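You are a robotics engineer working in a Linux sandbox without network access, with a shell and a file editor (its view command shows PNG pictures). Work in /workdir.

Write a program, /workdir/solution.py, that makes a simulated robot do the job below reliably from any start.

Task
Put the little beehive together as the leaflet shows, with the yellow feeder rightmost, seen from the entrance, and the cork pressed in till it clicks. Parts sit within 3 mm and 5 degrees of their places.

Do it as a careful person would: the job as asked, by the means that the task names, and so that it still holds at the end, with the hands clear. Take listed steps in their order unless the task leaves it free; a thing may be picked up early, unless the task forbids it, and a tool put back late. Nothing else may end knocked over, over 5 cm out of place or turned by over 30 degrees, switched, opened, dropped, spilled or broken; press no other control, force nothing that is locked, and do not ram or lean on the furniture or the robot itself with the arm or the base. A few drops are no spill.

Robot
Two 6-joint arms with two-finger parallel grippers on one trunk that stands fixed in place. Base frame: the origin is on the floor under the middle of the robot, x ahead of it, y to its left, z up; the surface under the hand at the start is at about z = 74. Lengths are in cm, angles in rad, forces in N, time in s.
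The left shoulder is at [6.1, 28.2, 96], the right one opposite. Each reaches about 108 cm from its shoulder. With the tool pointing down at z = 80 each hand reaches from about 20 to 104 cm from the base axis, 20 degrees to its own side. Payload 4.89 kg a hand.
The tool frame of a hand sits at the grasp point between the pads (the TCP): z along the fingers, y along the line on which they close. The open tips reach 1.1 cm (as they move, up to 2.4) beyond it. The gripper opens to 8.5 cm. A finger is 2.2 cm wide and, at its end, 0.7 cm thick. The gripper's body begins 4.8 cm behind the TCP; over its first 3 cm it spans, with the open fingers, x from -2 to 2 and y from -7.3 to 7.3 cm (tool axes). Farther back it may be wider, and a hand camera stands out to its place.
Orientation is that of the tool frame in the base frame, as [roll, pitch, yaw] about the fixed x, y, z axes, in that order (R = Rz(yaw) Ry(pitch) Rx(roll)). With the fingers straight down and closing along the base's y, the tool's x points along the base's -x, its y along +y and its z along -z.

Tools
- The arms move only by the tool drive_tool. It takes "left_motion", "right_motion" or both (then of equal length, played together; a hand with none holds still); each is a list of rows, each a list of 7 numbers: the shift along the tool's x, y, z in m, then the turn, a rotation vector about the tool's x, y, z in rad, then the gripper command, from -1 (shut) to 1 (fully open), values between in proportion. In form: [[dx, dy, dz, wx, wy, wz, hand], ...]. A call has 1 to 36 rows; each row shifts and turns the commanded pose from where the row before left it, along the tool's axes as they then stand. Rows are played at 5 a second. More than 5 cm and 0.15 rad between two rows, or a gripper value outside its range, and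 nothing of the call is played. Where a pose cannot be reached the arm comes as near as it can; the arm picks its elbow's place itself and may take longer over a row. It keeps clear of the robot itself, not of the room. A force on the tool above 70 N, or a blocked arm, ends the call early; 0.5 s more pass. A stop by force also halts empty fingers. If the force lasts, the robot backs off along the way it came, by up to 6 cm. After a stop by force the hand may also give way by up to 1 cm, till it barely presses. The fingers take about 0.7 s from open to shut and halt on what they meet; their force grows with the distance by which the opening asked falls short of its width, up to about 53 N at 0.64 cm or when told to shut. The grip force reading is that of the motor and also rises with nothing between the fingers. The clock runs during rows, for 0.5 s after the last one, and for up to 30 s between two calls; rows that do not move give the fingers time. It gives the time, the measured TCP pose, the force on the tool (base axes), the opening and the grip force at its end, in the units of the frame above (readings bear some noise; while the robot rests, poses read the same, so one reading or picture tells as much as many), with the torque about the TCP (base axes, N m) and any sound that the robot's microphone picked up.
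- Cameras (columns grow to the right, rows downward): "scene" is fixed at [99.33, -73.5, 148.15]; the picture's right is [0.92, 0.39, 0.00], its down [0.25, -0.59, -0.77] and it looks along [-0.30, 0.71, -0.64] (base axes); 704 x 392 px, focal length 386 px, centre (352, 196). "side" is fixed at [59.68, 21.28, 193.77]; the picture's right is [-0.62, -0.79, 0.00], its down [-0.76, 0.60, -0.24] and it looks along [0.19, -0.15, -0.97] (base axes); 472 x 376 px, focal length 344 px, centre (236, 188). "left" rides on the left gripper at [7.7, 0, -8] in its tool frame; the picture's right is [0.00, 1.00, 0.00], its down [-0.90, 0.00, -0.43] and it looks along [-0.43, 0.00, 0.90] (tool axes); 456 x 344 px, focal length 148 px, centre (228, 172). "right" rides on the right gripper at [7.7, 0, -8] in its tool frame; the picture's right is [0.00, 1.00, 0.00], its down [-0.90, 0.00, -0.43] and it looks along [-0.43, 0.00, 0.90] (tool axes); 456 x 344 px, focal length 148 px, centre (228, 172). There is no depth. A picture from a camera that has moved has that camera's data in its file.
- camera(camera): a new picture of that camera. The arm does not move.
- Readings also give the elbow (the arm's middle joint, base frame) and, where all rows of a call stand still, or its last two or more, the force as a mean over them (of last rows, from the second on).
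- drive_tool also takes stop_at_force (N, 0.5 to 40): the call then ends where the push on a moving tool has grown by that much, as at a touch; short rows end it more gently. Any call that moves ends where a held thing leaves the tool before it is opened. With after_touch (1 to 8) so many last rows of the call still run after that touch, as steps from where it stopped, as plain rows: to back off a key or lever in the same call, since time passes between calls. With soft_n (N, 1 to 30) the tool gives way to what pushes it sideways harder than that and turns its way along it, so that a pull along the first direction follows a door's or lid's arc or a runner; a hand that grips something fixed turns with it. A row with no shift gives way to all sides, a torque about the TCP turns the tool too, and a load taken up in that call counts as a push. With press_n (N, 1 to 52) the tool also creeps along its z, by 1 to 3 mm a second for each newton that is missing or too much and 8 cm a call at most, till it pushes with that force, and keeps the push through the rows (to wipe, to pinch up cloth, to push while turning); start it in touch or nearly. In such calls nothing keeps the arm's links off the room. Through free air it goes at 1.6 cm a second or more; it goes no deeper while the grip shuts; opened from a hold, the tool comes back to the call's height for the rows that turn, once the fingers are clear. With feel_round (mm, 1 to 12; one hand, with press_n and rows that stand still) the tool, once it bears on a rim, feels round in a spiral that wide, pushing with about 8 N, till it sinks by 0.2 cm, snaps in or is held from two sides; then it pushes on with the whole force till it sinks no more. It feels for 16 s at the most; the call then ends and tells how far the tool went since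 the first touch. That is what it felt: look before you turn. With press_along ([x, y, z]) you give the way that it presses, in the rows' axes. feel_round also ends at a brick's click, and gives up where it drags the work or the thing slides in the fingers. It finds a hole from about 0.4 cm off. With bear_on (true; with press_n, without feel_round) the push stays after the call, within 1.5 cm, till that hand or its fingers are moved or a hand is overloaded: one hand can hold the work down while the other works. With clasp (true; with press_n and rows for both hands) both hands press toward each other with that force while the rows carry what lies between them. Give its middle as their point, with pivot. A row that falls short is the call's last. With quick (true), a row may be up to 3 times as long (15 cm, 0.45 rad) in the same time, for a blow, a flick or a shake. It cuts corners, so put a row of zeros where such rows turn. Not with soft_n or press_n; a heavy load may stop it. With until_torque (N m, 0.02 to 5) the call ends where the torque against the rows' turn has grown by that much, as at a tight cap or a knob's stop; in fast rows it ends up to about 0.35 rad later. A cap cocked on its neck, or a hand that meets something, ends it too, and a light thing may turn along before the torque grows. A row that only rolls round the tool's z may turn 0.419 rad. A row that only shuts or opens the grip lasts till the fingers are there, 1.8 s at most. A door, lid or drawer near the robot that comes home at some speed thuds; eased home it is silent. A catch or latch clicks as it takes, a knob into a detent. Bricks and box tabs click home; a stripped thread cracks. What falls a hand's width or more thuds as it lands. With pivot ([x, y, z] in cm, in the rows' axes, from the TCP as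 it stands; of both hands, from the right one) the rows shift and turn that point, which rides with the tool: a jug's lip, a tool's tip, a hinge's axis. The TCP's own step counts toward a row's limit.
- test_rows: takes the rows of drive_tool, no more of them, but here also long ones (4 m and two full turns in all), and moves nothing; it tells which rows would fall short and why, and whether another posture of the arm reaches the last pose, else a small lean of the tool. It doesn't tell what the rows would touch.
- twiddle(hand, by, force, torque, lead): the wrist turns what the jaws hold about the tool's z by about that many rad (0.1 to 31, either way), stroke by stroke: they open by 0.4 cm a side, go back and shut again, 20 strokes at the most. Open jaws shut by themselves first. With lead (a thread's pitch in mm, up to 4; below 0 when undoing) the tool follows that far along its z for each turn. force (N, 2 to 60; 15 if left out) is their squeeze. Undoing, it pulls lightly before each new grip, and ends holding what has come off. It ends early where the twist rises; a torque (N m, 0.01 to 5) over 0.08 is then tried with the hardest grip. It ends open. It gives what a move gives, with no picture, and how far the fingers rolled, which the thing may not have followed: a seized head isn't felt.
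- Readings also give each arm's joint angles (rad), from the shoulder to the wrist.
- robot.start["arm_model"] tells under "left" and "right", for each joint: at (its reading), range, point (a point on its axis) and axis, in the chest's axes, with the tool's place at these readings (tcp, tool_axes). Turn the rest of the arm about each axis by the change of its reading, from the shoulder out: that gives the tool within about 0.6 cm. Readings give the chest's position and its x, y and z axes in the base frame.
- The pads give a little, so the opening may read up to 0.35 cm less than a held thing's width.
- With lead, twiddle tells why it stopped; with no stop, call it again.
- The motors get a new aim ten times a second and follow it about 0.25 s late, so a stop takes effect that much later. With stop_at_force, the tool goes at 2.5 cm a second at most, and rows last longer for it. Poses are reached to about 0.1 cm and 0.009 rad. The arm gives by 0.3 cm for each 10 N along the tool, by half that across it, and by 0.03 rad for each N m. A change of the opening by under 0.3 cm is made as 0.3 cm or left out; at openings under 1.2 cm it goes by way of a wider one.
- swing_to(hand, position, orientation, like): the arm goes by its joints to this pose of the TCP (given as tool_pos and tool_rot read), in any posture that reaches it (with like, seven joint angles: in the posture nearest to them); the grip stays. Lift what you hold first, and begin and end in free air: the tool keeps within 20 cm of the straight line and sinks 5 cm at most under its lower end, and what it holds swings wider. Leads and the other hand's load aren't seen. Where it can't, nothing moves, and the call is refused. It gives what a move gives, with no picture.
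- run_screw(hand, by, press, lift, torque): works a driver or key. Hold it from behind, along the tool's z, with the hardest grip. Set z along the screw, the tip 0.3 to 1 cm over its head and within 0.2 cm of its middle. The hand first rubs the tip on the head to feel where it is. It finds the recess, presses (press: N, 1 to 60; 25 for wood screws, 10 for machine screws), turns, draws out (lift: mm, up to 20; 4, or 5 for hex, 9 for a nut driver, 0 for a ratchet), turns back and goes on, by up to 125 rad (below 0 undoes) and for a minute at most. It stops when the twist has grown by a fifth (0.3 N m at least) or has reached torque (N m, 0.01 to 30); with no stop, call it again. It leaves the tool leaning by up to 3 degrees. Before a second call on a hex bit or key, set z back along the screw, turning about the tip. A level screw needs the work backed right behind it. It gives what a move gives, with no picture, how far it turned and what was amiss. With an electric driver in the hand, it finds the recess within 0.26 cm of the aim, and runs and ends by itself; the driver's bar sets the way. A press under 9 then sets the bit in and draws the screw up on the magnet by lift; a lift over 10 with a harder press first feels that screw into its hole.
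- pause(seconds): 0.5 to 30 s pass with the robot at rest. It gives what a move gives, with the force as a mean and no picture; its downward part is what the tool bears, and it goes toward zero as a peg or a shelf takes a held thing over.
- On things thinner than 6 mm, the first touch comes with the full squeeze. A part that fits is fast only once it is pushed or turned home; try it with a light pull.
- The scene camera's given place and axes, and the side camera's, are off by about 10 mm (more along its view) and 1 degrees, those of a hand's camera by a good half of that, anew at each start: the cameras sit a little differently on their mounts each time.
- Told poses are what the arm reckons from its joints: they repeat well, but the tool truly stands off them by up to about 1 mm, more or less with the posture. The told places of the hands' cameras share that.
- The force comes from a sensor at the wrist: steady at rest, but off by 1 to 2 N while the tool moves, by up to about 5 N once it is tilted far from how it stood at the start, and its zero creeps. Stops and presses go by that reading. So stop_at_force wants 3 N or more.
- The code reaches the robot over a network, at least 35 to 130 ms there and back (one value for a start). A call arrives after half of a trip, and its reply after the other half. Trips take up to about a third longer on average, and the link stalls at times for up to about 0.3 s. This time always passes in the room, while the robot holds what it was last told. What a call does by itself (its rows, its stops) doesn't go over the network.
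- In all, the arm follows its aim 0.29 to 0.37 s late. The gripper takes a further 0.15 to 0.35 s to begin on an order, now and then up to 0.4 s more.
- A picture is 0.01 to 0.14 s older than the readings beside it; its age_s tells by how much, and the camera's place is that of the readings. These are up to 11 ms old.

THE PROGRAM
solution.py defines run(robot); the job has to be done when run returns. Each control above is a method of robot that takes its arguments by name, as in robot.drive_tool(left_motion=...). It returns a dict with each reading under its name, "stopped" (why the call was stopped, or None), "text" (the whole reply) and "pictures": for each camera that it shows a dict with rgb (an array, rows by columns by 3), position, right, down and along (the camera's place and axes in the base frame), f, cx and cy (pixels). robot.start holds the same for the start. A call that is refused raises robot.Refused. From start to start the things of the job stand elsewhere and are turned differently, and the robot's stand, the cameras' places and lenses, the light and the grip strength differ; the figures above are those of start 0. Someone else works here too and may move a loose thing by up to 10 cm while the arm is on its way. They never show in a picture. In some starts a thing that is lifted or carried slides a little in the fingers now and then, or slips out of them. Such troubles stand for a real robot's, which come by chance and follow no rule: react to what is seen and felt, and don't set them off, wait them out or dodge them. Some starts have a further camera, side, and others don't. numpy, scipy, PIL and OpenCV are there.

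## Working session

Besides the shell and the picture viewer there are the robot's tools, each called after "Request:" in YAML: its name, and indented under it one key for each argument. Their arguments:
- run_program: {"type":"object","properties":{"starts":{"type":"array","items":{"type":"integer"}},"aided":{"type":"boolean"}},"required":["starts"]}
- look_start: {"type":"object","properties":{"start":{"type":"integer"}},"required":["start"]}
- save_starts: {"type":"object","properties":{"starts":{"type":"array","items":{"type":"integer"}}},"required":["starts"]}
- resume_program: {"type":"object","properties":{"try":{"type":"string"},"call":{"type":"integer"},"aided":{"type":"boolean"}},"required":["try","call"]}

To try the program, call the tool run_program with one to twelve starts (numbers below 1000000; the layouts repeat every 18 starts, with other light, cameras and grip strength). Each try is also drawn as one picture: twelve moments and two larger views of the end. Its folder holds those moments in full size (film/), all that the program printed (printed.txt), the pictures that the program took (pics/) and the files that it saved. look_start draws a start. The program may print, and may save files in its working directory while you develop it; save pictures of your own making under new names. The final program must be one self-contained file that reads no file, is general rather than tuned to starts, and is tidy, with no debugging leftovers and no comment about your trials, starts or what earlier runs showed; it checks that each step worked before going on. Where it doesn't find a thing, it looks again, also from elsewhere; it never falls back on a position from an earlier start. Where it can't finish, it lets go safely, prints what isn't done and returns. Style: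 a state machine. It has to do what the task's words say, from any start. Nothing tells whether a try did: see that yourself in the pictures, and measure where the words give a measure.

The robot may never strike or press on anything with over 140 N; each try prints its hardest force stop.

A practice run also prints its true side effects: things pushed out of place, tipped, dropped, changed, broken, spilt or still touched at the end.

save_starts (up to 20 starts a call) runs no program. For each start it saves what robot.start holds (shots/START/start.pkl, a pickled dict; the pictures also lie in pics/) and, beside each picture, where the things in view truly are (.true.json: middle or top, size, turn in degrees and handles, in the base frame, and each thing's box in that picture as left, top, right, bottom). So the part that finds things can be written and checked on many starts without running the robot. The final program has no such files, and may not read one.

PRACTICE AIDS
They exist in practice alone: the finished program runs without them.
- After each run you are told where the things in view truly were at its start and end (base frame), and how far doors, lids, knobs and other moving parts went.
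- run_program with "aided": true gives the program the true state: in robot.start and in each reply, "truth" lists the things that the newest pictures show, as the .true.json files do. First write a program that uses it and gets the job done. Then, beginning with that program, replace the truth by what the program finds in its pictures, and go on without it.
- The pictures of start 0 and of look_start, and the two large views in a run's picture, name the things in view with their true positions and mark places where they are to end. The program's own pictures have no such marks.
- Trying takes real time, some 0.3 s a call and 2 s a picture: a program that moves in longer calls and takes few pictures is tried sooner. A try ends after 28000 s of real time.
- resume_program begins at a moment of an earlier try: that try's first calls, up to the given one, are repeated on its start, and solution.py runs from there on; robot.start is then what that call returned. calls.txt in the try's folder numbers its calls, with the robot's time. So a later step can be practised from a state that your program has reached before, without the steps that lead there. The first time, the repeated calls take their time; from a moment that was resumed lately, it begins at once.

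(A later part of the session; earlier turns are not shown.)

Request:
run_program:
  starts: [93,94,95,96,97,98,99,100,101,102,103,104]
  aided: true

```text
start 93: the program ran to its end; ended at 1379 s after 624 calls; force stops 0; side effects: none; picture: runs/028_start93/film.png
truly, at the start (base frame, cm): hive floor middle [83.5, 0.0, 75.9], turned -90.0 degrees; entrance block middle [66.0, 7.7, 75.0], turned -170.0 degrees; deep hive box middle [99.3, 41.3, 79.8], turned 26.0 degrees; deep frame middle [70.3, 38.5, 80.5], turned -9.0 degrees; deep frame middle [78.8, 37.1, 80.5], turned -9.0 degrees; deep frame middle [83.0, 36.4, 80.5], turned -9.0 degrees; frame feeder middle [74.5, 37.8, 80.5], turned -9.0 degrees; queen excluder middle [74.9, 19.6, 75.5], turned 7.0 degrees; shallow hive box middle [94.9, -39.8, 78.2], turned 117.0 degrees; shallow frame middle [69.3, -45.7, 77.3], turned -101.0 degrees; shallow frame middle [62.4, -26.7, 77.3], turned 177.0 degrees; shallow frame middle [98.1, -15.9, 77.3], turned -157.0 degrees; shallow frame middle [79.7, -36.5, 78.9], turned 0.0 degrees; inner cover middle [105.5, 11.6, 75.5], turned -162.0 degrees; hive roof middle [74.5, -19.5, 76.7], turned 0.0 degrees; cork bung middle [90.7, -16.2, 75.1], turned 48.0 degrees
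truly, at the end (base frame, cm): hive floor middle [76.5, 0.0, 75.9], turned -90.0 degrees; entrance block middle [71.6, 0.0, 76.2], turned -90.0 degrees; deep hive box middle [77.9, 0.1, 83.0], turned -90.0 degrees; deep frame middle [78.0, -1.6, 83.1], turned -90.0 degrees; deep frame middle [77.9, 5.4, 83.1], turned -90.0 degrees; deep frame middle [78.0, 1.8, 83.1], turned -90.0 degrees; frame feeder middle [77.9, -5.2, 83.1], turned -90.0 degrees; queen excluder middle [77.9, 0.1, 89.8], turned 90.0 degrees; shallow hive box middle [77.8, 0.1, 94.9], turned -90.0 degrees; shallow frame middle [77.8, -5.1, 95.0], turned -90.0 degrees; shallow frame middle [77.8, 1.9, 95.0], turned -90.0 degrees; shallow frame middle [77.9, -1.5, 95.0], turned -90.0 degrees; shallow frame middle [77.8, 5.4, 95.0], turned 90.0 degrees; inner cover middle [77.9, 0.2, 100.1], turned -90.0 degrees; hive roof middle [74.5, -19.5, 76.7], turned 0.0 degrees; cork bung middle [81.3, -3.5, 101.1], turned 90.0 degrees
#245 DROP shallow frame in grasp at [62.33, -26.2, 90.05]
#247 grasp TROUBLE Trouble('the shallow frame left the fingers')
#258 found shallow frame [ 63.1 -26.6  77.3] up [-0.19  0.    0.98] err [ 0.05  0.13 -0.08] yaw 0.4 tilt 10.8/13
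#341 DROP shallow frame in carry at [74.79, -31.61, 99.11]
#343 carry TROUBLE Trouble('the shallow frame left the fingers')
#357 found shallow frame [ 83.5 -35.3  75.5] up [-1.   -0.09  0.03] err [-0.02  0.05  0.01] yaw 68.7 tilt 88.2/88
#383 drag shallow frame to [ 94. -32.  75.] up [-1.  -0.1  0. ] cost 3
#398 found shallow frame [ 91.2 -35.4  74.8] up [ 1.   -0.01  0.05] err [-0.08  0.01 -0.07] yaw 0.4 tilt 87.2/89
#398 drag shallow frame to [ 99. -25.  75.] up [ 1. -0.  0.] cost 1
#413 found shallow frame [ 97.9 -28.3  74.8] up [ 1.   -0.03  0.04] err [-0.08  0.06 -0.09] yaw 1.7 tilt 87.6/89
#413 drag shallow frame to [101. -22.  75.] up [ 1. -0.  0.] cost 1
#446 found shallow frame [101.3 -25.   74.9] up [-1.    0.01  0.06] err [-0.13 -0.06 -0.03] yaw 1.1 tilt 86.6/89
#446 turn shallow frame to [72. 16. 79.] up [ 0.  -1.   0.2] cost 10
#464 turn shallow frame to [90. 22. 74.] up [0. 0. 1.] cost 4
#545 DROP cork in carry at [82.73, -3.45, 107.25]
#547 carry TROUBLE Trouble('the cork left the fingers')
Not done (not found: cork): cork, roof
calls 624 real 1959

start 94: the program ran to its end; ended at 2747 s after 872 calls; force stops 0; side effects: none; picture: runs/028_start94/film.png
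truly, at the start (base frame, cm): hive floor middle [97.9, -2.5, 75.9], turned -24.0 degrees; entrance block middle [72.2, 6.9, 75.0], turned -155.0 degrees; deep hive box middle [102.8, 42.7, 79.8], turned 118.0 degrees; deep frame middle [65.8, 37.5, 80.5], turned 7.0 degrees; deep frame middle [74.3, 38.5, 80.5], turned 7.0 degrees; deep frame middle [78.6, 39.0, 80.5], turned 7.0 degrees; frame feeder middle [70.1, 38.0, 80.5], turned 7.0 degrees; queen excluder middle [71.0, 18.5, 75.5], turned 0.0 degrees; shallow hive box middle [98.1, -40.2, 78.2], turned 151.0 degrees; shallow frame middle [66.5, -36.3, 78.9], turned -3.0 degrees; shallow frame middle [70.8, -36.6, 78.9], turned -3.0 degrees; shallow frame middle [93.0, -20.7, 77.3], turned -32.0 degrees; shallow frame middle [79.4, -37.1, 78.9], turned -3.0 degrees; inner cover middle [93.8, 20.4, 75.5], turned 1.0 degrees; hive roof middle [72.6, -18.6, 76.7], turned -1.0 degrees; cork bung middle [79.2, -4.9, 75.1], turned 135.0 degrees
truly, at the end (base frame, cm): hive floor middle [79.6, 0.1, 75.9], turned 90.0 degrees; entrance block middle [84.5, 0.0, 76.2], turned -90.0 degrees; deep hive box middle [78.1, 0.2, 83.0], turned 90.0 degrees; deep frame middle [78.0, 1.8, 83.1], turned -90.0 degrees; deep frame middle [78.1, -5.0, 83.1], turned -90.0 degrees; deep frame middle [78.0, -1.5, 83.1], turned 90.0 degrees; frame feeder middle [78.1, 5.5, 83.1], turned -90.0 degrees; queen excluder middle [78.0, 0.2, 89.8], turned -90.0 degrees; shallow hive box middle [78.0, 0.1, 94.9], turned -90.0 degrees; shallow frame middle [78.0, 1.9, 95.0], turned -91.0 degrees; shallow frame middle [78.1, -1.7, 95.0], turned 90.0 degrees; shallow frame middle [101.5, -2.4, 74.9], turned -110.0 degrees; shallow frame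 middle [77.9, -5.1, 95.0], turned 90.0 degrees; inner cover middle [93.8, 20.4, 75.5], turned 1.0 degrees; hive roof middle [72.6, -18.6, 76.7], turned -1.0 degrees; cork bung middle [64.1, 0.0, 75.1], turned 135.0 degrees
8/89
#667 drag shallow frame to [100.  -6.  75.] up [1.  0.  0.1] cost -1
#683 found shallow frame [100.7  -2.7  75. ] up [ 1.    0.   -0.08] err [-0.06  0.08  0.11] yaw -0.5 tilt 94.8/89
#683 drag shallow frame to [ 99. -11.  75.] up [ 1.   0.  -0.1] cost -1
#698 found shallow frame [100.8  -7.7  74.9] up [-1.    0.01  0.03] err [-0.15 -0.12  0.05] yaw 0.4 tilt 88.2/89
#698 drag shallow frame to [101.  -6.  75.] up [-1.  0.  0.] cost -1
#714 found shallow frame [102.2  -3.1  74.8] up [-1.   -0.03 -0.06] err [-0.02  0.15 -0.08] yaw -3.0 tilt 93.5/89
#714 drag shallow frame to [ 99. -11.  75.] up [-1.  -0.  -0.1] cost -1
#729 found shallow frame [100.3  -7.3  75. ] up [-1.   -0.02 -0.08] err [-0.1   0.14  0.06] yaw -1.6 tilt 94.6/89
#729 drag shallow frame to [99. -5. 75.] up [-1.  -0.  -0.1] cost -1
#745 found shallow frame [100.3  -2.6  74.8] up [-1.    0.    0.04] err [-0.12 -0.03 -0.07] yaw 0.5 tilt 88.0/89
#745 drag shallow frame to [ 99. -11.  75.] up [-1.  0.  0.] cost -1
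#761 found shallow frame [100.3  -7.7  74.7] up [1.   0.02 0.05] err [-0.02  0.04 -0.2 ] yaw -2.0 tilt 87.1/89
#761 drag shallow frame to [100.  -6.  75.] up [1.  0.  0.1] cost -1
#776 found shallow frame [102.2  -3.1  74.8] up [-1.   -0.02 -0.05] err [-0.05  0.22 -0.05] yaw -2.3 tilt 93.0/89
#776 drag shallow frame to [ 98. -10.  75.] up [-1.  -0.  -0.1] cost -1
#791 found shallow frame [99.7 -7.2 75. ] up [-1.   -0.02 -0.08] err [-0.12  0.09  0.06] yaw -1.9 tilt 94.6/89
#791 drag shallow frame to [101.  -6.  75.] up [-1.  -0.  -0.1] cost -1
#807 found shallow frame [101.8  -2.8  75. ] up [-1.   -0.01 -0.06] err [-0.03  0.01  0.13] yaw -1.1 tilt 93.6/89
#807 drag shallow frame to [ 98. -10.  75.] up [-1.  -0.  -0.1] cost -1
#822 found shallow frame [99.8 -7.  75. ] up [-1.   -0.04 -0.08] err [-0.05  0.13  0.06] yaw -3.9 tilt 94.4/89
#822 drag shallow frame to [100.  -5.  75.] up [-1.  -0.  -0.1] cost -1
#838 found shallow frame [101.4  -2.4  74.9] up [-1.   -0.02 -0.06] err [-0.12  0.1   0.  ] yaw -2.7 tilt 93.5/89
#838 drag shallow frame to [ 98. -10.  75.] up [-1.  -0.  -0.1] cost -1
#853 found shallow frame [99.4 -6.8 75. ] up [-1.   -0.01 -0.09] err [-0.06  0.11  0.09] yaw -0.7 tilt 94.9/89
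#853 drag shallow frame to [101.  -5.  75.] up [-1.  -0.  -0.1] cost -1
#870 found shallow frame [101.4  -2.2  74.9] up [-1.   -0.03 -0.06] err [-0.08  0.21 -0.04] yaw -3.2 tilt 93.5/89
Not done (the shallow frame left the fingers): shallow frame, inner cover, cork, roof
calls 872 real 3892

start 95: the program ran to its end; ended at 717 s after 311 calls; force stops 0; side effects: none; picture: runs/028_start95/film.png
truly, at the start (base frame, cm): hive floor middle [86.7, -9.6, 75.9], turned -95.0 degrees; entrance block middle [104.1, -3.5, 75.0], turned -30.0 degrees; deep hive box middle [101.5, 34.5, 79.8], turned -160.0 degrees; deep frame middle [68.0, 24.5, 80.5], turned 9.0 degrees; deep frame middle [76.5, 25.9, 80.5], turned 9.0 degrees; deep frame middle [80.8, 26.6, 80.5], turned 9.0 degrees; frame feeder middle [72.3, 25.2, 80.5], turned 9.0 degrees; queen excluder middle [73.3, 9.0, 75.5], turned 0.0 degrees; shallow hive box middle [93.3, -57.1, 78.2], turned 168.0 degrees; shallow frame middle [63.7, -46.2, 78.4], turned -155.0 degrees; shallow frame middle [72.2, -55.8, 77.3], turned 97.0 degrees; shallow frame middle [76.7, -45.2, 78.1], turned -90.0 degrees; shallow frame middle [92.6, -30.9, 77.3], turned 56.0 degrees; inner cover middle [98.4, 10.1, 75.5], turned -6.0 degrees; hive roof middle [75.9, -29.1, 76.7], turned 1.0 degrees; cork bung middle [69.4, -11.5, 75.1], turned -72.0 degrees
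truly, at the end (base frame, cm): hive floor middle [74.0, -8.6, 75.9], turned 180.0 degrees; entrance block middle [74.1, -3.7, 76.2], turned 0.0 degrees; deep hive box middle [74.1, -10.1, 83.0], turned -180.0 degrees; deep frame middle [79.3, -10.1, 83.1], turned 0.0 degrees; deep frame middle [75.8, -10.0, 83.1], turned 0.0 degrees; deep frame middle [72.2, -10.1, 83.1], turned 0.0 degrees; frame feeder middle [75.3, 8.8, 75.7], turned 173.0 degrees; queen excluder middle [73.4, 8.9, 75.5], turned 0.0 degrees; shallow hive box middle [93.3, -57.1, 78.2], turned 168.0 degrees; shallow frame middle [63.7, -46.2, 78.4], turned -155.0 degrees; shallow frame middle [72.2, -55.8, 77.3], turned 97.0 degrees; shallow frame middle [76.7, -45.2, 78.1], turned -90.0 degrees; shallow frame middle [92.6, -30.9, 77.3], turned 56.0 degrees; inner cover middle [98.4, 10.1, 75.5], turned -6.0 degrees; hive roof middle [75.9, -29.1, 76.7], turned 1.0 degrees; cork bung middle [94.0, -42.0, 75.1], turned -87.0 degrees
#99 found deep box [109.1  30.6  79.8] up [-0.01 -0.    1.  ] err [-0.2   0.08 -0.01] yaw 0.2 tilt 0.3/0
#217 DROP feeder in carry at [68.99, -2.67, 102.31]
#219 carry TROUBLE Trouble('the feeder left the fingers')
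Not done (not found: feeder): feeder, queen excluder, shallow box, shallow frame, shallow frame, shallow frame, shallow frame, inner cover, cork, roof
calls 311 real 1111

start 96: the program ran to its end; ended at 835 s after 449 calls; force stops 0; side effects: none; picture: runs/028_start96/film.png
truly, at the start (base frame, cm): hive floor middle [83.1, 0.1, 75.9], turned 13.0 degrees; entrance block middle [67.1, 6.3, 75.0], turned -163.0 degrees; deep hive box middle [101.4, 40.8, 79.8], turned -175.0 degrees; deep frame middle [71.4, 42.3, 80.5], turned -29.0 degrees; deep frame middle [79.0, 38.1, 80.5], turned -29.0 degrees; deep frame middle [82.7, 36.1, 80.5], turned -29.0 degrees; frame feeder middle [75.2, 40.2, 80.5], turned -29.0 degrees; queen excluder middle [72.2, 19.8, 75.5], turned 1.0 degrees; shallow hive box middle [98.1, -42.9, 78.2], turned -12.0 degrees; shallow frame middle [68.8, -39.1, 78.9], turned -10.0 degrees; shallow frame middle [63.2, -40.7, 77.3], turned -179.0 degrees; shallow frame middle [97.3, -21.5, 77.3], turned 140.0 degrees; shallow frame middle [81.5, -41.3, 78.9], turned -10.0 degrees; inner cover middle [100.1, 20.3, 75.5], turned -10.0 degrees; hive roof middle [73.6, -22.9, 76.7], turned -1.0 degrees; cork bung middle [67.8, 0.7, 75.1], turned -124.0 degrees
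truly, at the end (base frame, cm): hive floor middle [79.5, -0.4, 75.9], turned 75.0 degrees; entrance block middle [84.3, -1.6, 76.2], turned -105.0 degrees; deep hive box middle [78.0, 0.0, 83.0], turned 75.0 degrees; deep frame middle [76.7, -5.2, 83.1], turned -105.0 degrees; deep frame middle [77.5, -1.8, 83.1], turned -105.0 degrees; deep frame middle [78.4, 1.7, 83.1], turned -105.0 degrees; frame feeder middle [79.4, 5.0, 83.1], turned -105.0 degrees; queen excluder middle [77.9, 0.1, 89.8], turned 75.0 degrees; shallow hive box middle [77.9, 0.1, 94.9], turned 75.0 degrees; shallow frame middle [78.4, 1.8, 95.0], turned 76.0 degrees; shallow frame middle [76.7, -4.9, 95.0], turned -104.0 degrees; shallow frame middle [79.2, 5.2, 95.0], turned 75.0 degrees; shallow frame middle [77.5, -1.5, 95.0], turned 75.0 degrees; inner cover middle [78.0, 0.1, 100.1], turned -104.0 degrees; hive roof middle [78.0, 0.1, 103.7], turned -104.0 degrees; cork bung middle [78.0, 0.1, 99.9], turned -115.0 degrees
#354 DROP inner cover in carry at [86.26, 20.93, 93.74]
#356 carry TROUBLE Trouble('the inner cover left the fingers')
#365 found inner cover [91.6 19.6 75.4] up [-0. -0.  1.] err [-0.09  0.03 -0.08] yaw -0.4 tilt 0.2/0
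#433 DROP roof in carry at [77.47, 0.33, 110.02]
#435 carry TROUBLE Trouble('the roof left the fingers')
#447 found roof [ 78.    0.2 103.7] up [0. 0. 1.] err [-0.04  0.1  -0.03] yaw -0.2 tilt 0.0/0
The hive is built.
calls 449 real 1075

start 97: the program ran to its end; ended at 1010 s after 487 calls; force stops 0; side effects: none; picture: runs/028_start97/film.png
truly, at the start (base frame, cm): hive floor middle [82.5, 6.4, 75.9], turned -90.0 degrees; entrance block middle [64.9, 8.5, 75.0], turned -65.0 degrees; deep hive box middle [94.8, 43.0, 79.8], turned 7.0 degrees; deep frame middle [66.5, 44.3, 80.5], turned 5.0 degrees; deep frame middle [75.1, 45.1, 80.5], turned 5.0 degrees; deep frame middle [79.4, 45.5, 80.5], turned 5.0 degrees; frame feeder middle [70.8, 44.7, 80.5], turned 5.0 degrees; queen excluder middle [74.0, 26.1, 75.5], turned -1.0 degrees; shallow hive box middle [95.3, -12.5, 78.2], turned -174.0 degrees; shallow frame middle [85.2, -29.0, 77.3], turned -29.0 degrees; shallow frame middle [93.7, -39.9, 77.3], turned 102.0 degrees; shallow frame middle [73.3, -28.1, 78.1], turned -82.0 degrees; shallow frame middle [94.7, -28.8, 77.3], turned 42.0 degrees; inner cover middle [105.6, 19.0, 75.5], turned 64.0 degrees; hive roof middle [74.5, -14.5, 76.7], turned 0.0 degrees; cork bung middle [68.0, -3.3, 75.1], turned -167.0 degrees
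truly, at the end (base frame, cm): hive floor middle [82.4, 6.4, 75.9], turned -90.0 degrees; entrance block middle [77.5, 6.4, 76.2], turned -90.0 degrees; deep hive box middle [83.9, 6.3, 83.0], turned -90.0 degrees; deep frame middle [83.9, 8.0, 83.1], turned -90.0 degrees; deep frame middle [84.0, 11.5, 83.1], turned -91.0 degrees; deep frame middle [83.9, 4.7, 83.1], turned -90.0 degrees; frame feeder middle [83.8, 1.1, 83.1], turned -91.0 degrees; queen excluder middle [83.8, 6.3, 89.8], turned -91.0 degrees; shallow hive box middle [83.7, 6.3, 94.9], turned -91.0 degrees; shallow frame middle [83.6, 4.6, 95.0], turned -91.0 degrees; shallow frame middle [83.7, 8.0, 95.0], turned 90.0 degrees; shallow frame middle [84.1, 2.4, 98.8], turned -95.0 degrees; shallow frame middle [83.7, 11.6, 95.0], turned 89.0 degrees; inner cover middle [105.6, 19.0, 75.5], turned 64.0 degrees; hive roof middle [74.5, -14.5, 76.7], turned 0.0 degrees; cork bung middle [68.0, -3.3, 75.1], turned -167.0 degrees
#104 DROP deep frame in carry at [89.35, 18.43, 101.59]
#106 carry TROUBLE Trouble('the deep frame left the fingers')
#115 found deep frame [91.2 17.8 78.8] up [-0.03 -0.    1.  ] err [-0.13 -0.25 -0.05] yaw 0.5 tilt 1.6/0
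#261 DROP shallow frame in carry at [83.92, 5.6, 109.78]
#263 carry TROUBLE Trouble('the shallow frame left the fingers')
#274 found shallow frame [82.3  5.4 94.4] up [-0.    0.99  0.15] err [-0.07 -0.04  0.01] yaw 0.0 tilt 81.2/80
#274 turn shallow frame to [92. 36. 74.] up [0. 0. 1.] cost 7
#390 DROP shallow frame in carry at [82.32, -1.37, 109.73]
#392 carry TROUBLE Trouble('the shallow frame left the fingers')
Not done (not found: shallow frame): shallow frame, inner cover, cork, roof
calls 487 real 1341

start 98: the program ran to its end; ended at 814 s after 451 calls; force stops 0; side effects: none; picture: runs/028_start98/film.png
truly, at the start (base frame, cm): hive floor middle [81.4, -5.6, 75.9], turned -89.0 degrees; entrance block middle [67.2, -1.9, 75.0], turned -54.0 degrees; deep hive box middle [95.6, 37.4, 79.8], turned 145.0 degrees; deep frame middle [65.7, 29.2, 80.5], turned 3.0 degrees; deep frame middle [74.2, 29.7, 80.5], turned 3.0 degrees; deep frame middle [78.5, 30.0, 80.5], turned 3.0 degrees; frame feeder middle [70.0, 29.5, 80.5], turned 3.0 degrees; queen excluder middle [77.0, 13.0, 75.5], turned 6.0 degrees; shallow hive box middle [97.1, -45.7, 78.2], turned 111.0 degrees; shallow frame middle [70.4, -41.2, 78.9], turned -1.0 degrees; shallow frame middle [74.7, -41.3, 78.9], turned -1.0 degrees; shallow frame middle [79.0, -41.3, 78.9], turned -1.0 degrees; shallow frame middle [83.3, -41.4, 78.9], turned -1.0 degrees; inner cover middle [107.3, 9.7, 75.5], turned -56.0 degrees; hive roof middle [73.6, -24.1, 76.7], turned 2.0 degrees; cork bung middle [67.7, -11.7, 75.1], turned -30.0 degrees
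truly, at the end (base frame, cm): hive floor middle [81.4, -5.6, 75.9], turned -89.0 degrees; entrance block middle [76.5, -5.8, 76.2], turned -88.0 degrees; deep hive box middle [83.0, -5.5, 83.0], turned 91.0 degrees; deep frame middle [83.0, -3.7, 83.1], turned -89.0 degrees; deep frame middle [83.0, -7.2, 83.1], turned 91.0 degrees; deep frame middle [82.8, -0.2, 83.1], turned -89.0 degrees; frame feeder middle [83.0, -10.6, 83.1], turned -89.0 degrees; queen excluder middle [83.0, -5.5, 89.8], turned 91.0 degrees; shallow hive box middle [83.0, -5.5, 94.9], turned 91.0 degrees; shallow frame middle [83.2, -10.7, 95.0], turned 91.0 degrees; shallow frame middle [82.9, -0.2, 95.0], turned 91.0 degrees; shallow frame middle [83.0, -3.6, 95.0], turned 91.0 degrees; shallow frame middle [83.1, -7.1, 95.0], turned 91.0 degrees; inner cover middle [83.0, -5.4, 100.1], turned -89.0 degrees; hive roof middle [82.9, -5.5, 103.7], turned -89.0 degrees; cork bung middle [83.0, -5.4, 99.9], turned -29.0 degrees
#116 DROP deep frame in carry at [82.58, -4.01, 102.08]
#118 carry TROUBLE Trouble('the deep frame left the fingers')
#127 found deep frame [83.  -3.7 83.1] up [0. 0. 1.] err [-0.02 -0.07 -0.03] yaw 0.4 tilt 0.1/0
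#216 DROP shallow box in carry at [88.09, -34.25, 97.87]
#218 carry TROUBLE Trouble('the shallow box left the fingers')
#227 found shallow box [ 93.  -31.7  78.2] up [-0. -0.  1.] err [ 0.04  0.06 -0.02] yaw -0.5 tilt 0.0/0
#348 found shallow frame [ 68.7 -42.1  78.9] up [0.03 0.   1.  ] err [ 0.1   0.1  -0.01] yaw -0.0 tilt 1.6/0
The hive is built.
calls 451 real 1007

start 99: the program ran to its end; ended at 597 s after 329 calls; force stops 0; side effects: none; picture: runs/028_start99/film.png
truly, at the start (base frame, cm): hive floor middle [81.1, -0.1, 75.9], turned -93.0 degrees; entrance block middle [68.6, 4.2, 75.0], turned 89.0 degrees; deep hive box middle [101.8, 38.7, 79.8], turned -9.0 degrees; deep frame middle [67.6, 43.2, 80.5], turned -19.0 degrees; deep frame middle [75.7, 40.4, 80.5], turned -19.0 degrees; deep frame middle [79.8, 39.0, 80.5], turned -19.0 degrees; frame feeder middle [71.6, 41.8, 80.5], turned -19.0 degrees; queen excluder middle [75.3, 19.3, 75.5], turned 3.0 degrees; shallow hive box middle [92.9, -30.4, 78.2], turned -93.0 degrees; shallow frame middle [66.5, -41.1, 78.9], turned -3.0 degrees; shallow frame middle [70.8, -41.3, 78.9], turned -3.0 degrees; shallow frame middle [75.1, -41.6, 78.9], turned -3.0 degrees; shallow frame middle [99.2, -13.9, 77.3], turned -86.0 degrees; inner cover middle [104.2, 15.8, 75.5], turned -12.0 degrees; hive roof middle [72.4, -18.7, 76.7], turned 2.0 degrees; cork bung middle [68.1, -4.1, 75.1], turned 52.0 degrees
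truly, at the end (base frame, cm): hive floor middle [81.1, -0.1, 75.9], turned -93.0 degrees; entrance block middle [76.3, 0.1, 76.2], turned 87.0 degrees; deep hive box middle [82.6, -0.2, 83.0], turned -92.0 degrees; deep frame middle [82.8, 5.0, 83.1], turned -92.0 degrees; deep frame middle [82.8, 1.5, 83.1], turned -92.0 degrees; deep frame middle [82.6, -1.9, 83.1], turned -92.0 degrees; frame feeder middle [82.5, -5.4, 83.1], turned -93.0 degrees; queen excluder middle [82.6, -0.2, 89.8], turned -92.0 degrees; shallow hive box middle [82.5, -0.3, 94.9], turned -92.0 degrees; shallow frame middle [82.7, 4.9, 95.0], turned 88.0 degrees; shallow frame middle [89.8, -15.6, 74.9], turned 51.0 degrees; shallow frame middle [82.7, 1.4, 95.0], turned 88.0 degrees; shallow frame middle [100.1, -9.9, 74.9], turned -96.0 degrees; inner cover middle [104.2, 15.8, 75.5], turned -12.0 degrees; hive roof middle [72.4, -18.7, 76.7], turned 2.0 degrees; cork bung middle [68.1, -4.1, 75.1], turned 52.0 degrees
#305 DROP shallow frame in carry at [82.28, -19.55, 104.25]
#307 carry TROUBLE Trouble('the shallow frame left the fingers')
#315 found shallow frame [ 89.7 -15.7  74.9] up [-1.   -0.02  0.06] err [-0.05 -0.08  0.04] yaw -1.1 tilt 86.5/89
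#327 found shallow frame [100.1  -9.8  74.6] up [1.   0.02 0.06] err [ 0.03  0.08 -0.28] yaw -2.0 tilt 86.6/89
#327 drag shallow frame to [ 92. -27.  75.] up [-1.  0. -0.] cost 2
#327 approach TROUBLE Trouble('there is no way for the right arm')
#327 drag shallow frame to [ 92. -27.  75.] up [-1.  0. -0.] cost 2
#327 approach TROUBLE Trouble('there is no way for the right arm')
#327 drag shallow frame to [ 92. -27.  75.] up [-1.  0. -0.] cost 2
#327 approach TROUBLE Trouble('there is no way for the right arm')
#327 drag shallow frame to [ 92. -27.  75.] up [-1.  0. -0.] cost 2
#327 approach TROUBLE Trouble('there is no way for the right arm')
#327 drag shallow frame to [ 92. -27.  75.] up [-1.  0. -0.] cost 2
#327 approach TROUBLE Trouble('there is no way for the right arm')
#327 drag shallow frame to [ 92. -27.  75.] up [-1.  0. -0.] cost 2
#327 approach TROUBLE Trouble('there is no way for the right arm')
#327 drag shallow frame to [ 92. -27.  75.] up [-1.  0. -0.] cost 2
#327 approach TROUBLE Trouble('there is no way for the right arm')
#327 drag shallow frame to [ 92. -27.  75.] up [-1.  0. -0.] cost 2
#327 approach TROUBLE Trouble('there is no way for the right arm')
#327 drag shallow frame to [ 92. -27.  75.] up [-1.  0. -0.] cost 2
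#327 approach TROUBLE Trouble('there is no way for the right arm')
#327 drag shallow frame to [ 92. -27.  75.] up [-1.  0. -0.] cost 2
#327 approach TROUBLE Trouble('there is no way for the right arm')
#327 drag shallow frame to [ 92. -27.  75.] up [-1.  0. -0.] cost 2
#327 approach TROUBLE Trouble('there is no way for the right arm')
Not done (there is no way for the right arm): shallow frame, shallow frame, inner cover, cork, roof
calls 329 real 2278

start 100: the program ran to its end; ended at 743 s after 449 calls; force stops 0; side effects: none; picture: runs/028_start100/film.png
truly, at the start (base frame, cm): hive floor middle [79.0, 0.3, 75.9], turned -92.0 degrees; entrance block middle [65.4, 1.9, 75.0], turned 78.0 degrees; deep hive box middle [96.2, 40.9, 79.8], turned 113.0 degrees; deep frame middle [65.6, 37.4, 80.5], turned 2.0 degrees; deep frame middle [74.1, 37.7, 80.5], turned 2.0 degrees; deep frame middle [78.4, 37.9, 80.5], turned 2.0 degrees; frame feeder middle [69.8, 37.5, 80.5], turned 2.0 degrees; queen excluder middle [73.5, 20.7, 75.5], turned 11.0 degrees; shallow hive box middle [98.7, -20.3, 78.2], turned -105.0 degrees; shallow frame middle [65.2, -35.5, 78.9], turned 2.0 degrees; shallow frame middle [74.2, -46.3, 77.3], turned -82.0 degrees; shallow frame middle [88.9, -41.0, 77.3], turned -139.0 degrees; shallow frame middle [78.1, -35.1, 78.9], turned 2.0 degrees; inner cover middle [98.6, 19.5, 75.5], turned -9.0 degrees; hive roof middle [74.5, -19.5, 76.7], turned 0.0 degrees; cork bung middle [102.0, -4.4, 75.1], turned 71.0 degrees
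truly, at the end (base frame, cm): hive floor middle [79.0, 0.3, 75.9], turned -92.0 degrees; entrance block middle [74.2, 0.4, 76.2], turned 88.0 degrees; deep hive box middle [80.5, 0.3, 83.0], turned 88.0 degrees; deep frame middle [80.7, 5.5, 83.1], turned -91.0 degrees; deep frame middle [80.5, -1.4, 83.1], turned -92.0 degrees; deep frame middle [80.5, 2.1, 83.1], turned -92.0 degrees; frame feeder middle [80.4, -4.9, 83.1], turned -92.0 degrees; queen excluder middle [80.5, 0.4, 89.8], turned 88.0 degrees; shallow hive box middle [80.5, 0.4, 94.9], turned -91.0 degrees; shallow frame middle [80.5, -1.3, 95.0], turned 89.0 degrees; shallow frame middle [80.5, 2.2, 95.0], turned -91.0 degrees; shallow frame middle [80.7, 5.7, 95.0], turned -91.0 degrees; shallow frame middle [80.3, -4.8, 95.0], turned 89.0 degrees; inner cover middle [80.5, 0.4, 100.1], turned -91.0 degrees; hive roof middle [80.5, 0.4, 103.7], turned -92.0 degrees; cork bung middle [80.5, 0.4, 99.9], turned 70.0 degrees
#33 DROP entrance block in carry at [66.36, 2.11, 82.35]
#35 carry TROUBLE Trouble('the entrance block left the fingers')
#44 found entrance block [66.4  1.9 75. ] up [0.   0.06 1.  ] err [ 0.1  -0.01  0.04] yaw 0.1 tilt 3.7/0
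The hive is built.
calls 449 real 863

start 101: the program ran to its end; ended at 980 s after 515 calls; force stops 0; side effects: none; picture: runs/028_start101/film.png
truly, at the start (base frame, cm): hive floor middle [83.5, 10.0, 75.9], turned -90.0 degrees; entrance block middle [69.7, 16.6, 75.0], turned 122.0 degrees; deep hive box middle [95.3, 52.5, 79.8], turned 10.0 degrees; deep frame middle [67.0, 48.3, 80.5], turned -6.0 degrees; deep frame middle [75.5, 47.4, 80.5], turned -6.0 degrees; deep frame middle [79.8, 47.0, 80.5], turned -6.0 degrees; frame feeder middle [71.3, 47.9, 80.5], turned -6.0 degrees; queen excluder middle [72.9, 30.9, 75.5], turned -2.0 degrees; shallow hive box middle [96.1, -30.3, 78.2], turned 125.0 degrees; shallow frame middle [67.4, -25.2, 78.9], turned 3.0 degrees; shallow frame middle [62.4, -23.4, 77.3], turned 3.0 degrees; shallow frame middle [74.7, -36.4, 77.3], turned -108.0 degrees; shallow frame middle [96.7, 2.8, 77.3], turned 9.0 degrees; inner cover middle [98.6, 30.6, 75.5], turned -161.0 degrees; hive roof middle [77.2, -8.6, 76.7], turned 2.0 degrees; cork bung middle [66.8, 4.2, 75.1], turned 27.0 degrees
truly, at the end (base frame, cm): hive floor middle [83.5, 10.0, 75.9], turned -90.0 degrees; entrance block middle [78.7, 10.1, 76.2], turned 90.0 degrees; deep hive box middle [85.1, 10.1, 83.0], turned -90.0 degrees; deep frame middle [85.1, 8.4, 83.1], turned -90.0 degrees; deep frame middle [85.1, 15.4, 83.1], turned -90.0 degrees; deep frame middle [85.1, 11.9, 83.1], turned -90.0 degrees; frame feeder middle [85.2, 4.9, 83.1], turned -90.0 degrees; queen excluder middle [85.0, 10.2, 89.8], turned -90.0 degrees; shallow hive box middle [85.1, 10.3, 94.9], turned 90.0 degrees; shallow frame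 middle [85.1, 12.0, 95.0], turned 90.0 degrees; shallow frame middle [85.0, 15.5, 95.0], turned 90.0 degrees; shallow frame middle [85.0, 8.4, 95.0], turned -90.0 degrees; shallow frame middle [85.1, 5.0, 95.0], turned -89.0 degrees; inner cover middle [85.1, 10.2, 100.1], turned -90.0 degrees; hive roof middle [85.2, 10.1, 103.7], turned -90.0 degrees; cork bung middle [85.1, 10.2, 99.9], turned 29.0 degrees
#55 DROP deep box in carry at [85.14, 15.42, 94.1]
#57 carry TROUBLE Trouble('the deep box left the fingers')
#71 found deep box [86.6  8.6 83.6] up [-0.04 -0.03  1.  ] err [0.03 0.08 0.03] yaw 0.2 tilt 2.8/3
#223 DROP queen excluder in carry at [72.82, 24.63, 86.74]
#225 carry TROUBLE Trouble('the queen excluder left the fingers')
#234 found queen excluder [73.1 29.2 75.5] up [-0.  0.  1.] err [ 0.06  0.04 -0.01] yaw 0.1 tilt 0.2/0
#382 found shallow frame [96.8  2.8 77.2] up [ 0.01 -0.    1.  ] err [ 0.1   0.01 -0.07] yaw 0.0 tilt 0.6/0
The hive is built.
calls 515 real 1207

start 102: the program ran to its end; ended at 388 s after 169 calls; force stops 0; side effects: none; picture: runs/028_start102/film.png
truly, at the start (base frame, cm): hive floor middle [83.5, 10.0, 75.9], turned -90.0 degrees; entrance block middle [66.6, 3.0, 75.0], turned -8.0 degrees; deep hive box middle [100.3, 56.1, 79.8], turned -31.0 degrees; deep frame middle [66.8, 48.6, 80.5], turned 19.0 degrees; deep frame middle [74.9, 51.4, 80.5], turned 19.0 degrees; deep frame middle [79.0, 52.7, 80.5], turned 19.0 degrees; frame feeder middle [70.8, 50.0, 80.5], turned 19.0 degrees; queen excluder middle [73.3, 29.4, 75.5], turned -1.0 degrees; shallow hive box middle [98.5, -33.8, 78.2], turned -177.0 degrees; shallow frame middle [91.0, -10.8, 77.3], turned -92.0 degrees; shallow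 frame middle [75.5, -31.4, 78.9], turned 16.0 degrees; shallow frame middle [61.8, -25.1, 77.3], turned 177.0 degrees; shallow frame middle [83.7, -29.0, 78.9], turned 16.0 degrees; inner cover middle [93.6, 31.4, 75.5], turned 85.0 degrees; hive roof middle [73.3, -9.3, 76.7], turned 0.0 degrees; cork bung middle [96.3, 8.0, 75.1], turned -69.0 degrees
truly, at the end (base frame, cm): hive floor middle [83.5, 9.8, 75.9], turned -90.0 degrees; entrance block middle [78.5, 9.7, 76.2], turned 90.0 degrees; deep hive box middle [105.7, 59.2, 79.8], turned -31.0 degrees; deep frame middle [66.8, 48.6, 80.5], turned 19.0 degrees; deep frame middle [74.9, 51.4, 80.5], turned 19.0 degrees; deep frame middle [79.0, 52.7, 80.5], turned 19.0 degrees; frame feeder middle [70.8, 50.0, 80.5], turned 19.0 degrees; queen excluder middle [73.3, 29.4, 75.5], turned -1.0 degrees; shallow hive box middle [98.5, -33.8, 78.2], turned -177.0 degrees; shallow frame middle [91.0, -10.8, 77.3], turned -92.0 degrees; shallow frame middle [75.5, -31.4, 78.9], turned 16.0 degrees; shallow frame middle [61.8, -25.1, 77.3], turned 177.0 degrees; shallow frame middle [83.7, -29.0, 78.9], turned 16.0 degrees; inner cover middle [93.6, 31.4, 75.5], turned 85.0 degrees; hive roof middle [73.3, -9.3, 76.7], turned 0.0 degrees; cork bung middle [80.9, 11.3, 76.3], turned -52.0 degrees
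#80 DROP cork in carry at [80.02, 11.28, 83.65]
#82 carry TROUBLE Trouble('the cork left the fingers')
Not done (not found: cork): deep box, deep frame, deep frame, deep frame, feeder, queen excluder, shallow box, shallow frame, shallow frame, shallow frame, shallow frame, inner cover, cork, roof
calls 169 real 676

start 103: the program ran to its end; ended at 736 s after 424 calls; force stops 0; side effects: none; picture: runs/028_start103/film.png
truly, at the start (base frame, cm): hive floor middle [83.0, 5.8, 75.9], turned -94.0 degrees; entrance block middle [67.3, 2.4, 75.0], turned 64.0 degrees; deep hive box middle [101.7, 36.1, 79.8], turned -89.0 degrees; deep frame middle [65.7, 43.9, 80.5], turned -10.0 degrees; deep frame middle [74.2, 42.4, 80.5], turned -10.0 degrees; deep frame middle [78.4, 41.6, 80.5], turned -10.0 degrees; frame feeder middle [69.9, 43.1, 80.5], turned -10.0 degrees; queen excluder middle [72.8, 24.7, 75.5], turned 0.0 degrees; shallow hive box middle [97.0, -18.0, 78.2], turned -120.0 degrees; shallow frame middle [93.1, -40.1, 77.3], turned 81.0 degrees; shallow frame middle [68.9, -32.3, 78.9], turned 0.0 degrees; shallow frame middle [73.2, -32.3, 78.9], turned 0.0 degrees; shallow frame middle [85.1, -33.8, 77.3], turned -106.0 degrees; inner cover middle [105.3, 16.5, 75.5], turned -10.0 degrees; hive roof middle [74.2, -15.4, 76.7], turned -7.0 degrees; cork bung middle [66.9, 10.3, 75.1], turned 73.0 degrees
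truly, at the end (base frame, cm): hive floor middle [81.5, 4.0, 75.9], turned 90.0 degrees; entrance block middle [86.3, 4.0, 76.2], turned 90.0 degrees; deep hive box middle [80.0, 4.0, 83.0], turned -90.0 degrees; deep frame middle [80.0, -1.2, 83.1], turned -89.0 degrees; deep frame middle [79.9, 2.2, 83.1], turned -90.0 degrees; deep frame middle [80.0, 5.6, 83.1], turned -90.0 degrees; frame feeder middle [80.0, 9.1, 83.1], turned -90.0 degrees; queen excluder middle [79.9, 4.0, 89.8], turned 90.0 degrees; shallow hive box middle [80.0, 4.0, 94.9], turned -90.0 degrees; shallow frame middle [80.0, 2.2, 95.0], turned 91.0 degrees; shallow frame middle [80.0, 9.2, 95.0], turned -89.0 degrees; shallow frame middle [79.9, 5.7, 95.0], turned 90.0 degrees; shallow frame middle [80.1, -1.2, 95.0], turned -90.0 degrees; inner cover middle [80.0, 4.0, 100.1], turned -90.0 degrees; hive roof middle [80.0, 4.0, 103.7], turned -89.0 degrees; cork bung middle [80.0, 4.0, 99.9], turned 73.0 degrees
The hive is built.
calls 424 real 1168

start 104: the program ran to its end; ended at 832 s after 463 calls; force stops 0; side effects: none; picture: runs/028_start104/film.png
truly, at the start (base frame, cm): hive floor middle [83.5, 0.0, 75.9], turned -90.0 degrees; entrance block middle [64.4, -5.2, 75.0], turned 108.0 degrees; deep hive box middle [98.6, 23.9, 79.8], turned -10.0 degrees; deep frame middle [71.0, 35.0, 80.5], turned 7.0 degrees; deep frame middle [79.6, 36.1, 80.5], turned 7.0 degrees; deep frame middle [83.8, 36.6, 80.5], turned 7.0 degrees; frame feeder middle [75.3, 35.5, 80.5], turned 7.0 degrees; queen excluder middle [76.2, 18.7, 75.5], turned 2.0 degrees; shallow hive box middle [100.0, -20.7, 78.2], turned 86.0 degrees; shallow frame middle [68.4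, -35.5, 78.9], turned -14.0 degrees; shallow frame middle [62.3, -34.3, 77.3], turned -174.0 degrees; shallow frame middle [84.4, -46.2, 77.3], turned 6.0 degrees; shallow frame middle [95.9, -43.1, 77.3], turned 108.0 degrees; inner cover middle [100.5, 1.2, 75.5], turned -90.0 degrees; hive roof middle [73.6, -18.5, 76.7], turned 1.0 degrees; cork bung middle [69.1, 5.7, 75.1], turned 31.0 degrees
truly, at the end (base frame, cm): hive floor middle [74.0, -0.5, 75.9], turned 180.0 degrees; entrance block middle [74.0, 4.5, 76.2], turned 180.0 degrees; deep hive box middle [74.0, -1.9, 83.0], turned 0.0 degrees; deep frame middle [72.3, -1.9, 83.1], turned 0.0 degrees; deep frame middle [79.3, -1.9, 83.1], turned 0.0 degrees; deep frame middle [75.8, -2.0, 83.1], turned 0.0 degrees; frame feeder middle [68.8, -1.9, 83.1], turned 0.0 degrees; queen excluder middle [74.1, -2.0, 89.8], turned 0.0 degrees; shallow hive box middle [74.1, -1.9, 94.9], turned 180.0 degrees; shallow frame middle [79.4, -1.9, 95.0], turned 0.0 degrees; shallow frame middle [75.9, -1.9, 95.0], turned 180.0 degrees; shallow frame middle [68.9, -1.9, 95.0], turned 0.0 degrees; shallow frame middle [72.4, -1.9, 95.0], turned -180.0 degrees; inner cover middle [74.1, -1.9, 100.1], turned -180.0 degrees; hive roof middle [74.0, -1.9, 103.7], turned 0.0 degrees; cork bung middle [74.1, -1.9, 99.9], turned 32.0 degrees
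The hive is built.
calls 463 real 1221
```

```bash
cd /workdir; wc -l src/*.py; ls; ls runs 2>/dev/null | tail -20
```

```text
    93 src/a_head.py
   119 src/b_solids.py
    46 src/c_gripper.py
   240 src/d_view.py
   223 src/e_parts.py
   396 src/f_search.py
   145 src/g_arm.py
   309 src/h_plan.py
   192 src/i_hand.py
   517 src/j_machine.py
  2280 total
build.sh
dev
pics
runs
shots
solution.py
src
src_old
start0
tr.sh
027_start85
027_start86
027_start87
027_start88
027_start89
027_start90
027_start91
027_start92
028_start100
028_start101
028_start102
028_start103
028_start104
028_start93
028_start94
028_start95
028_start96
028_start97
028_start98
028_start99
```

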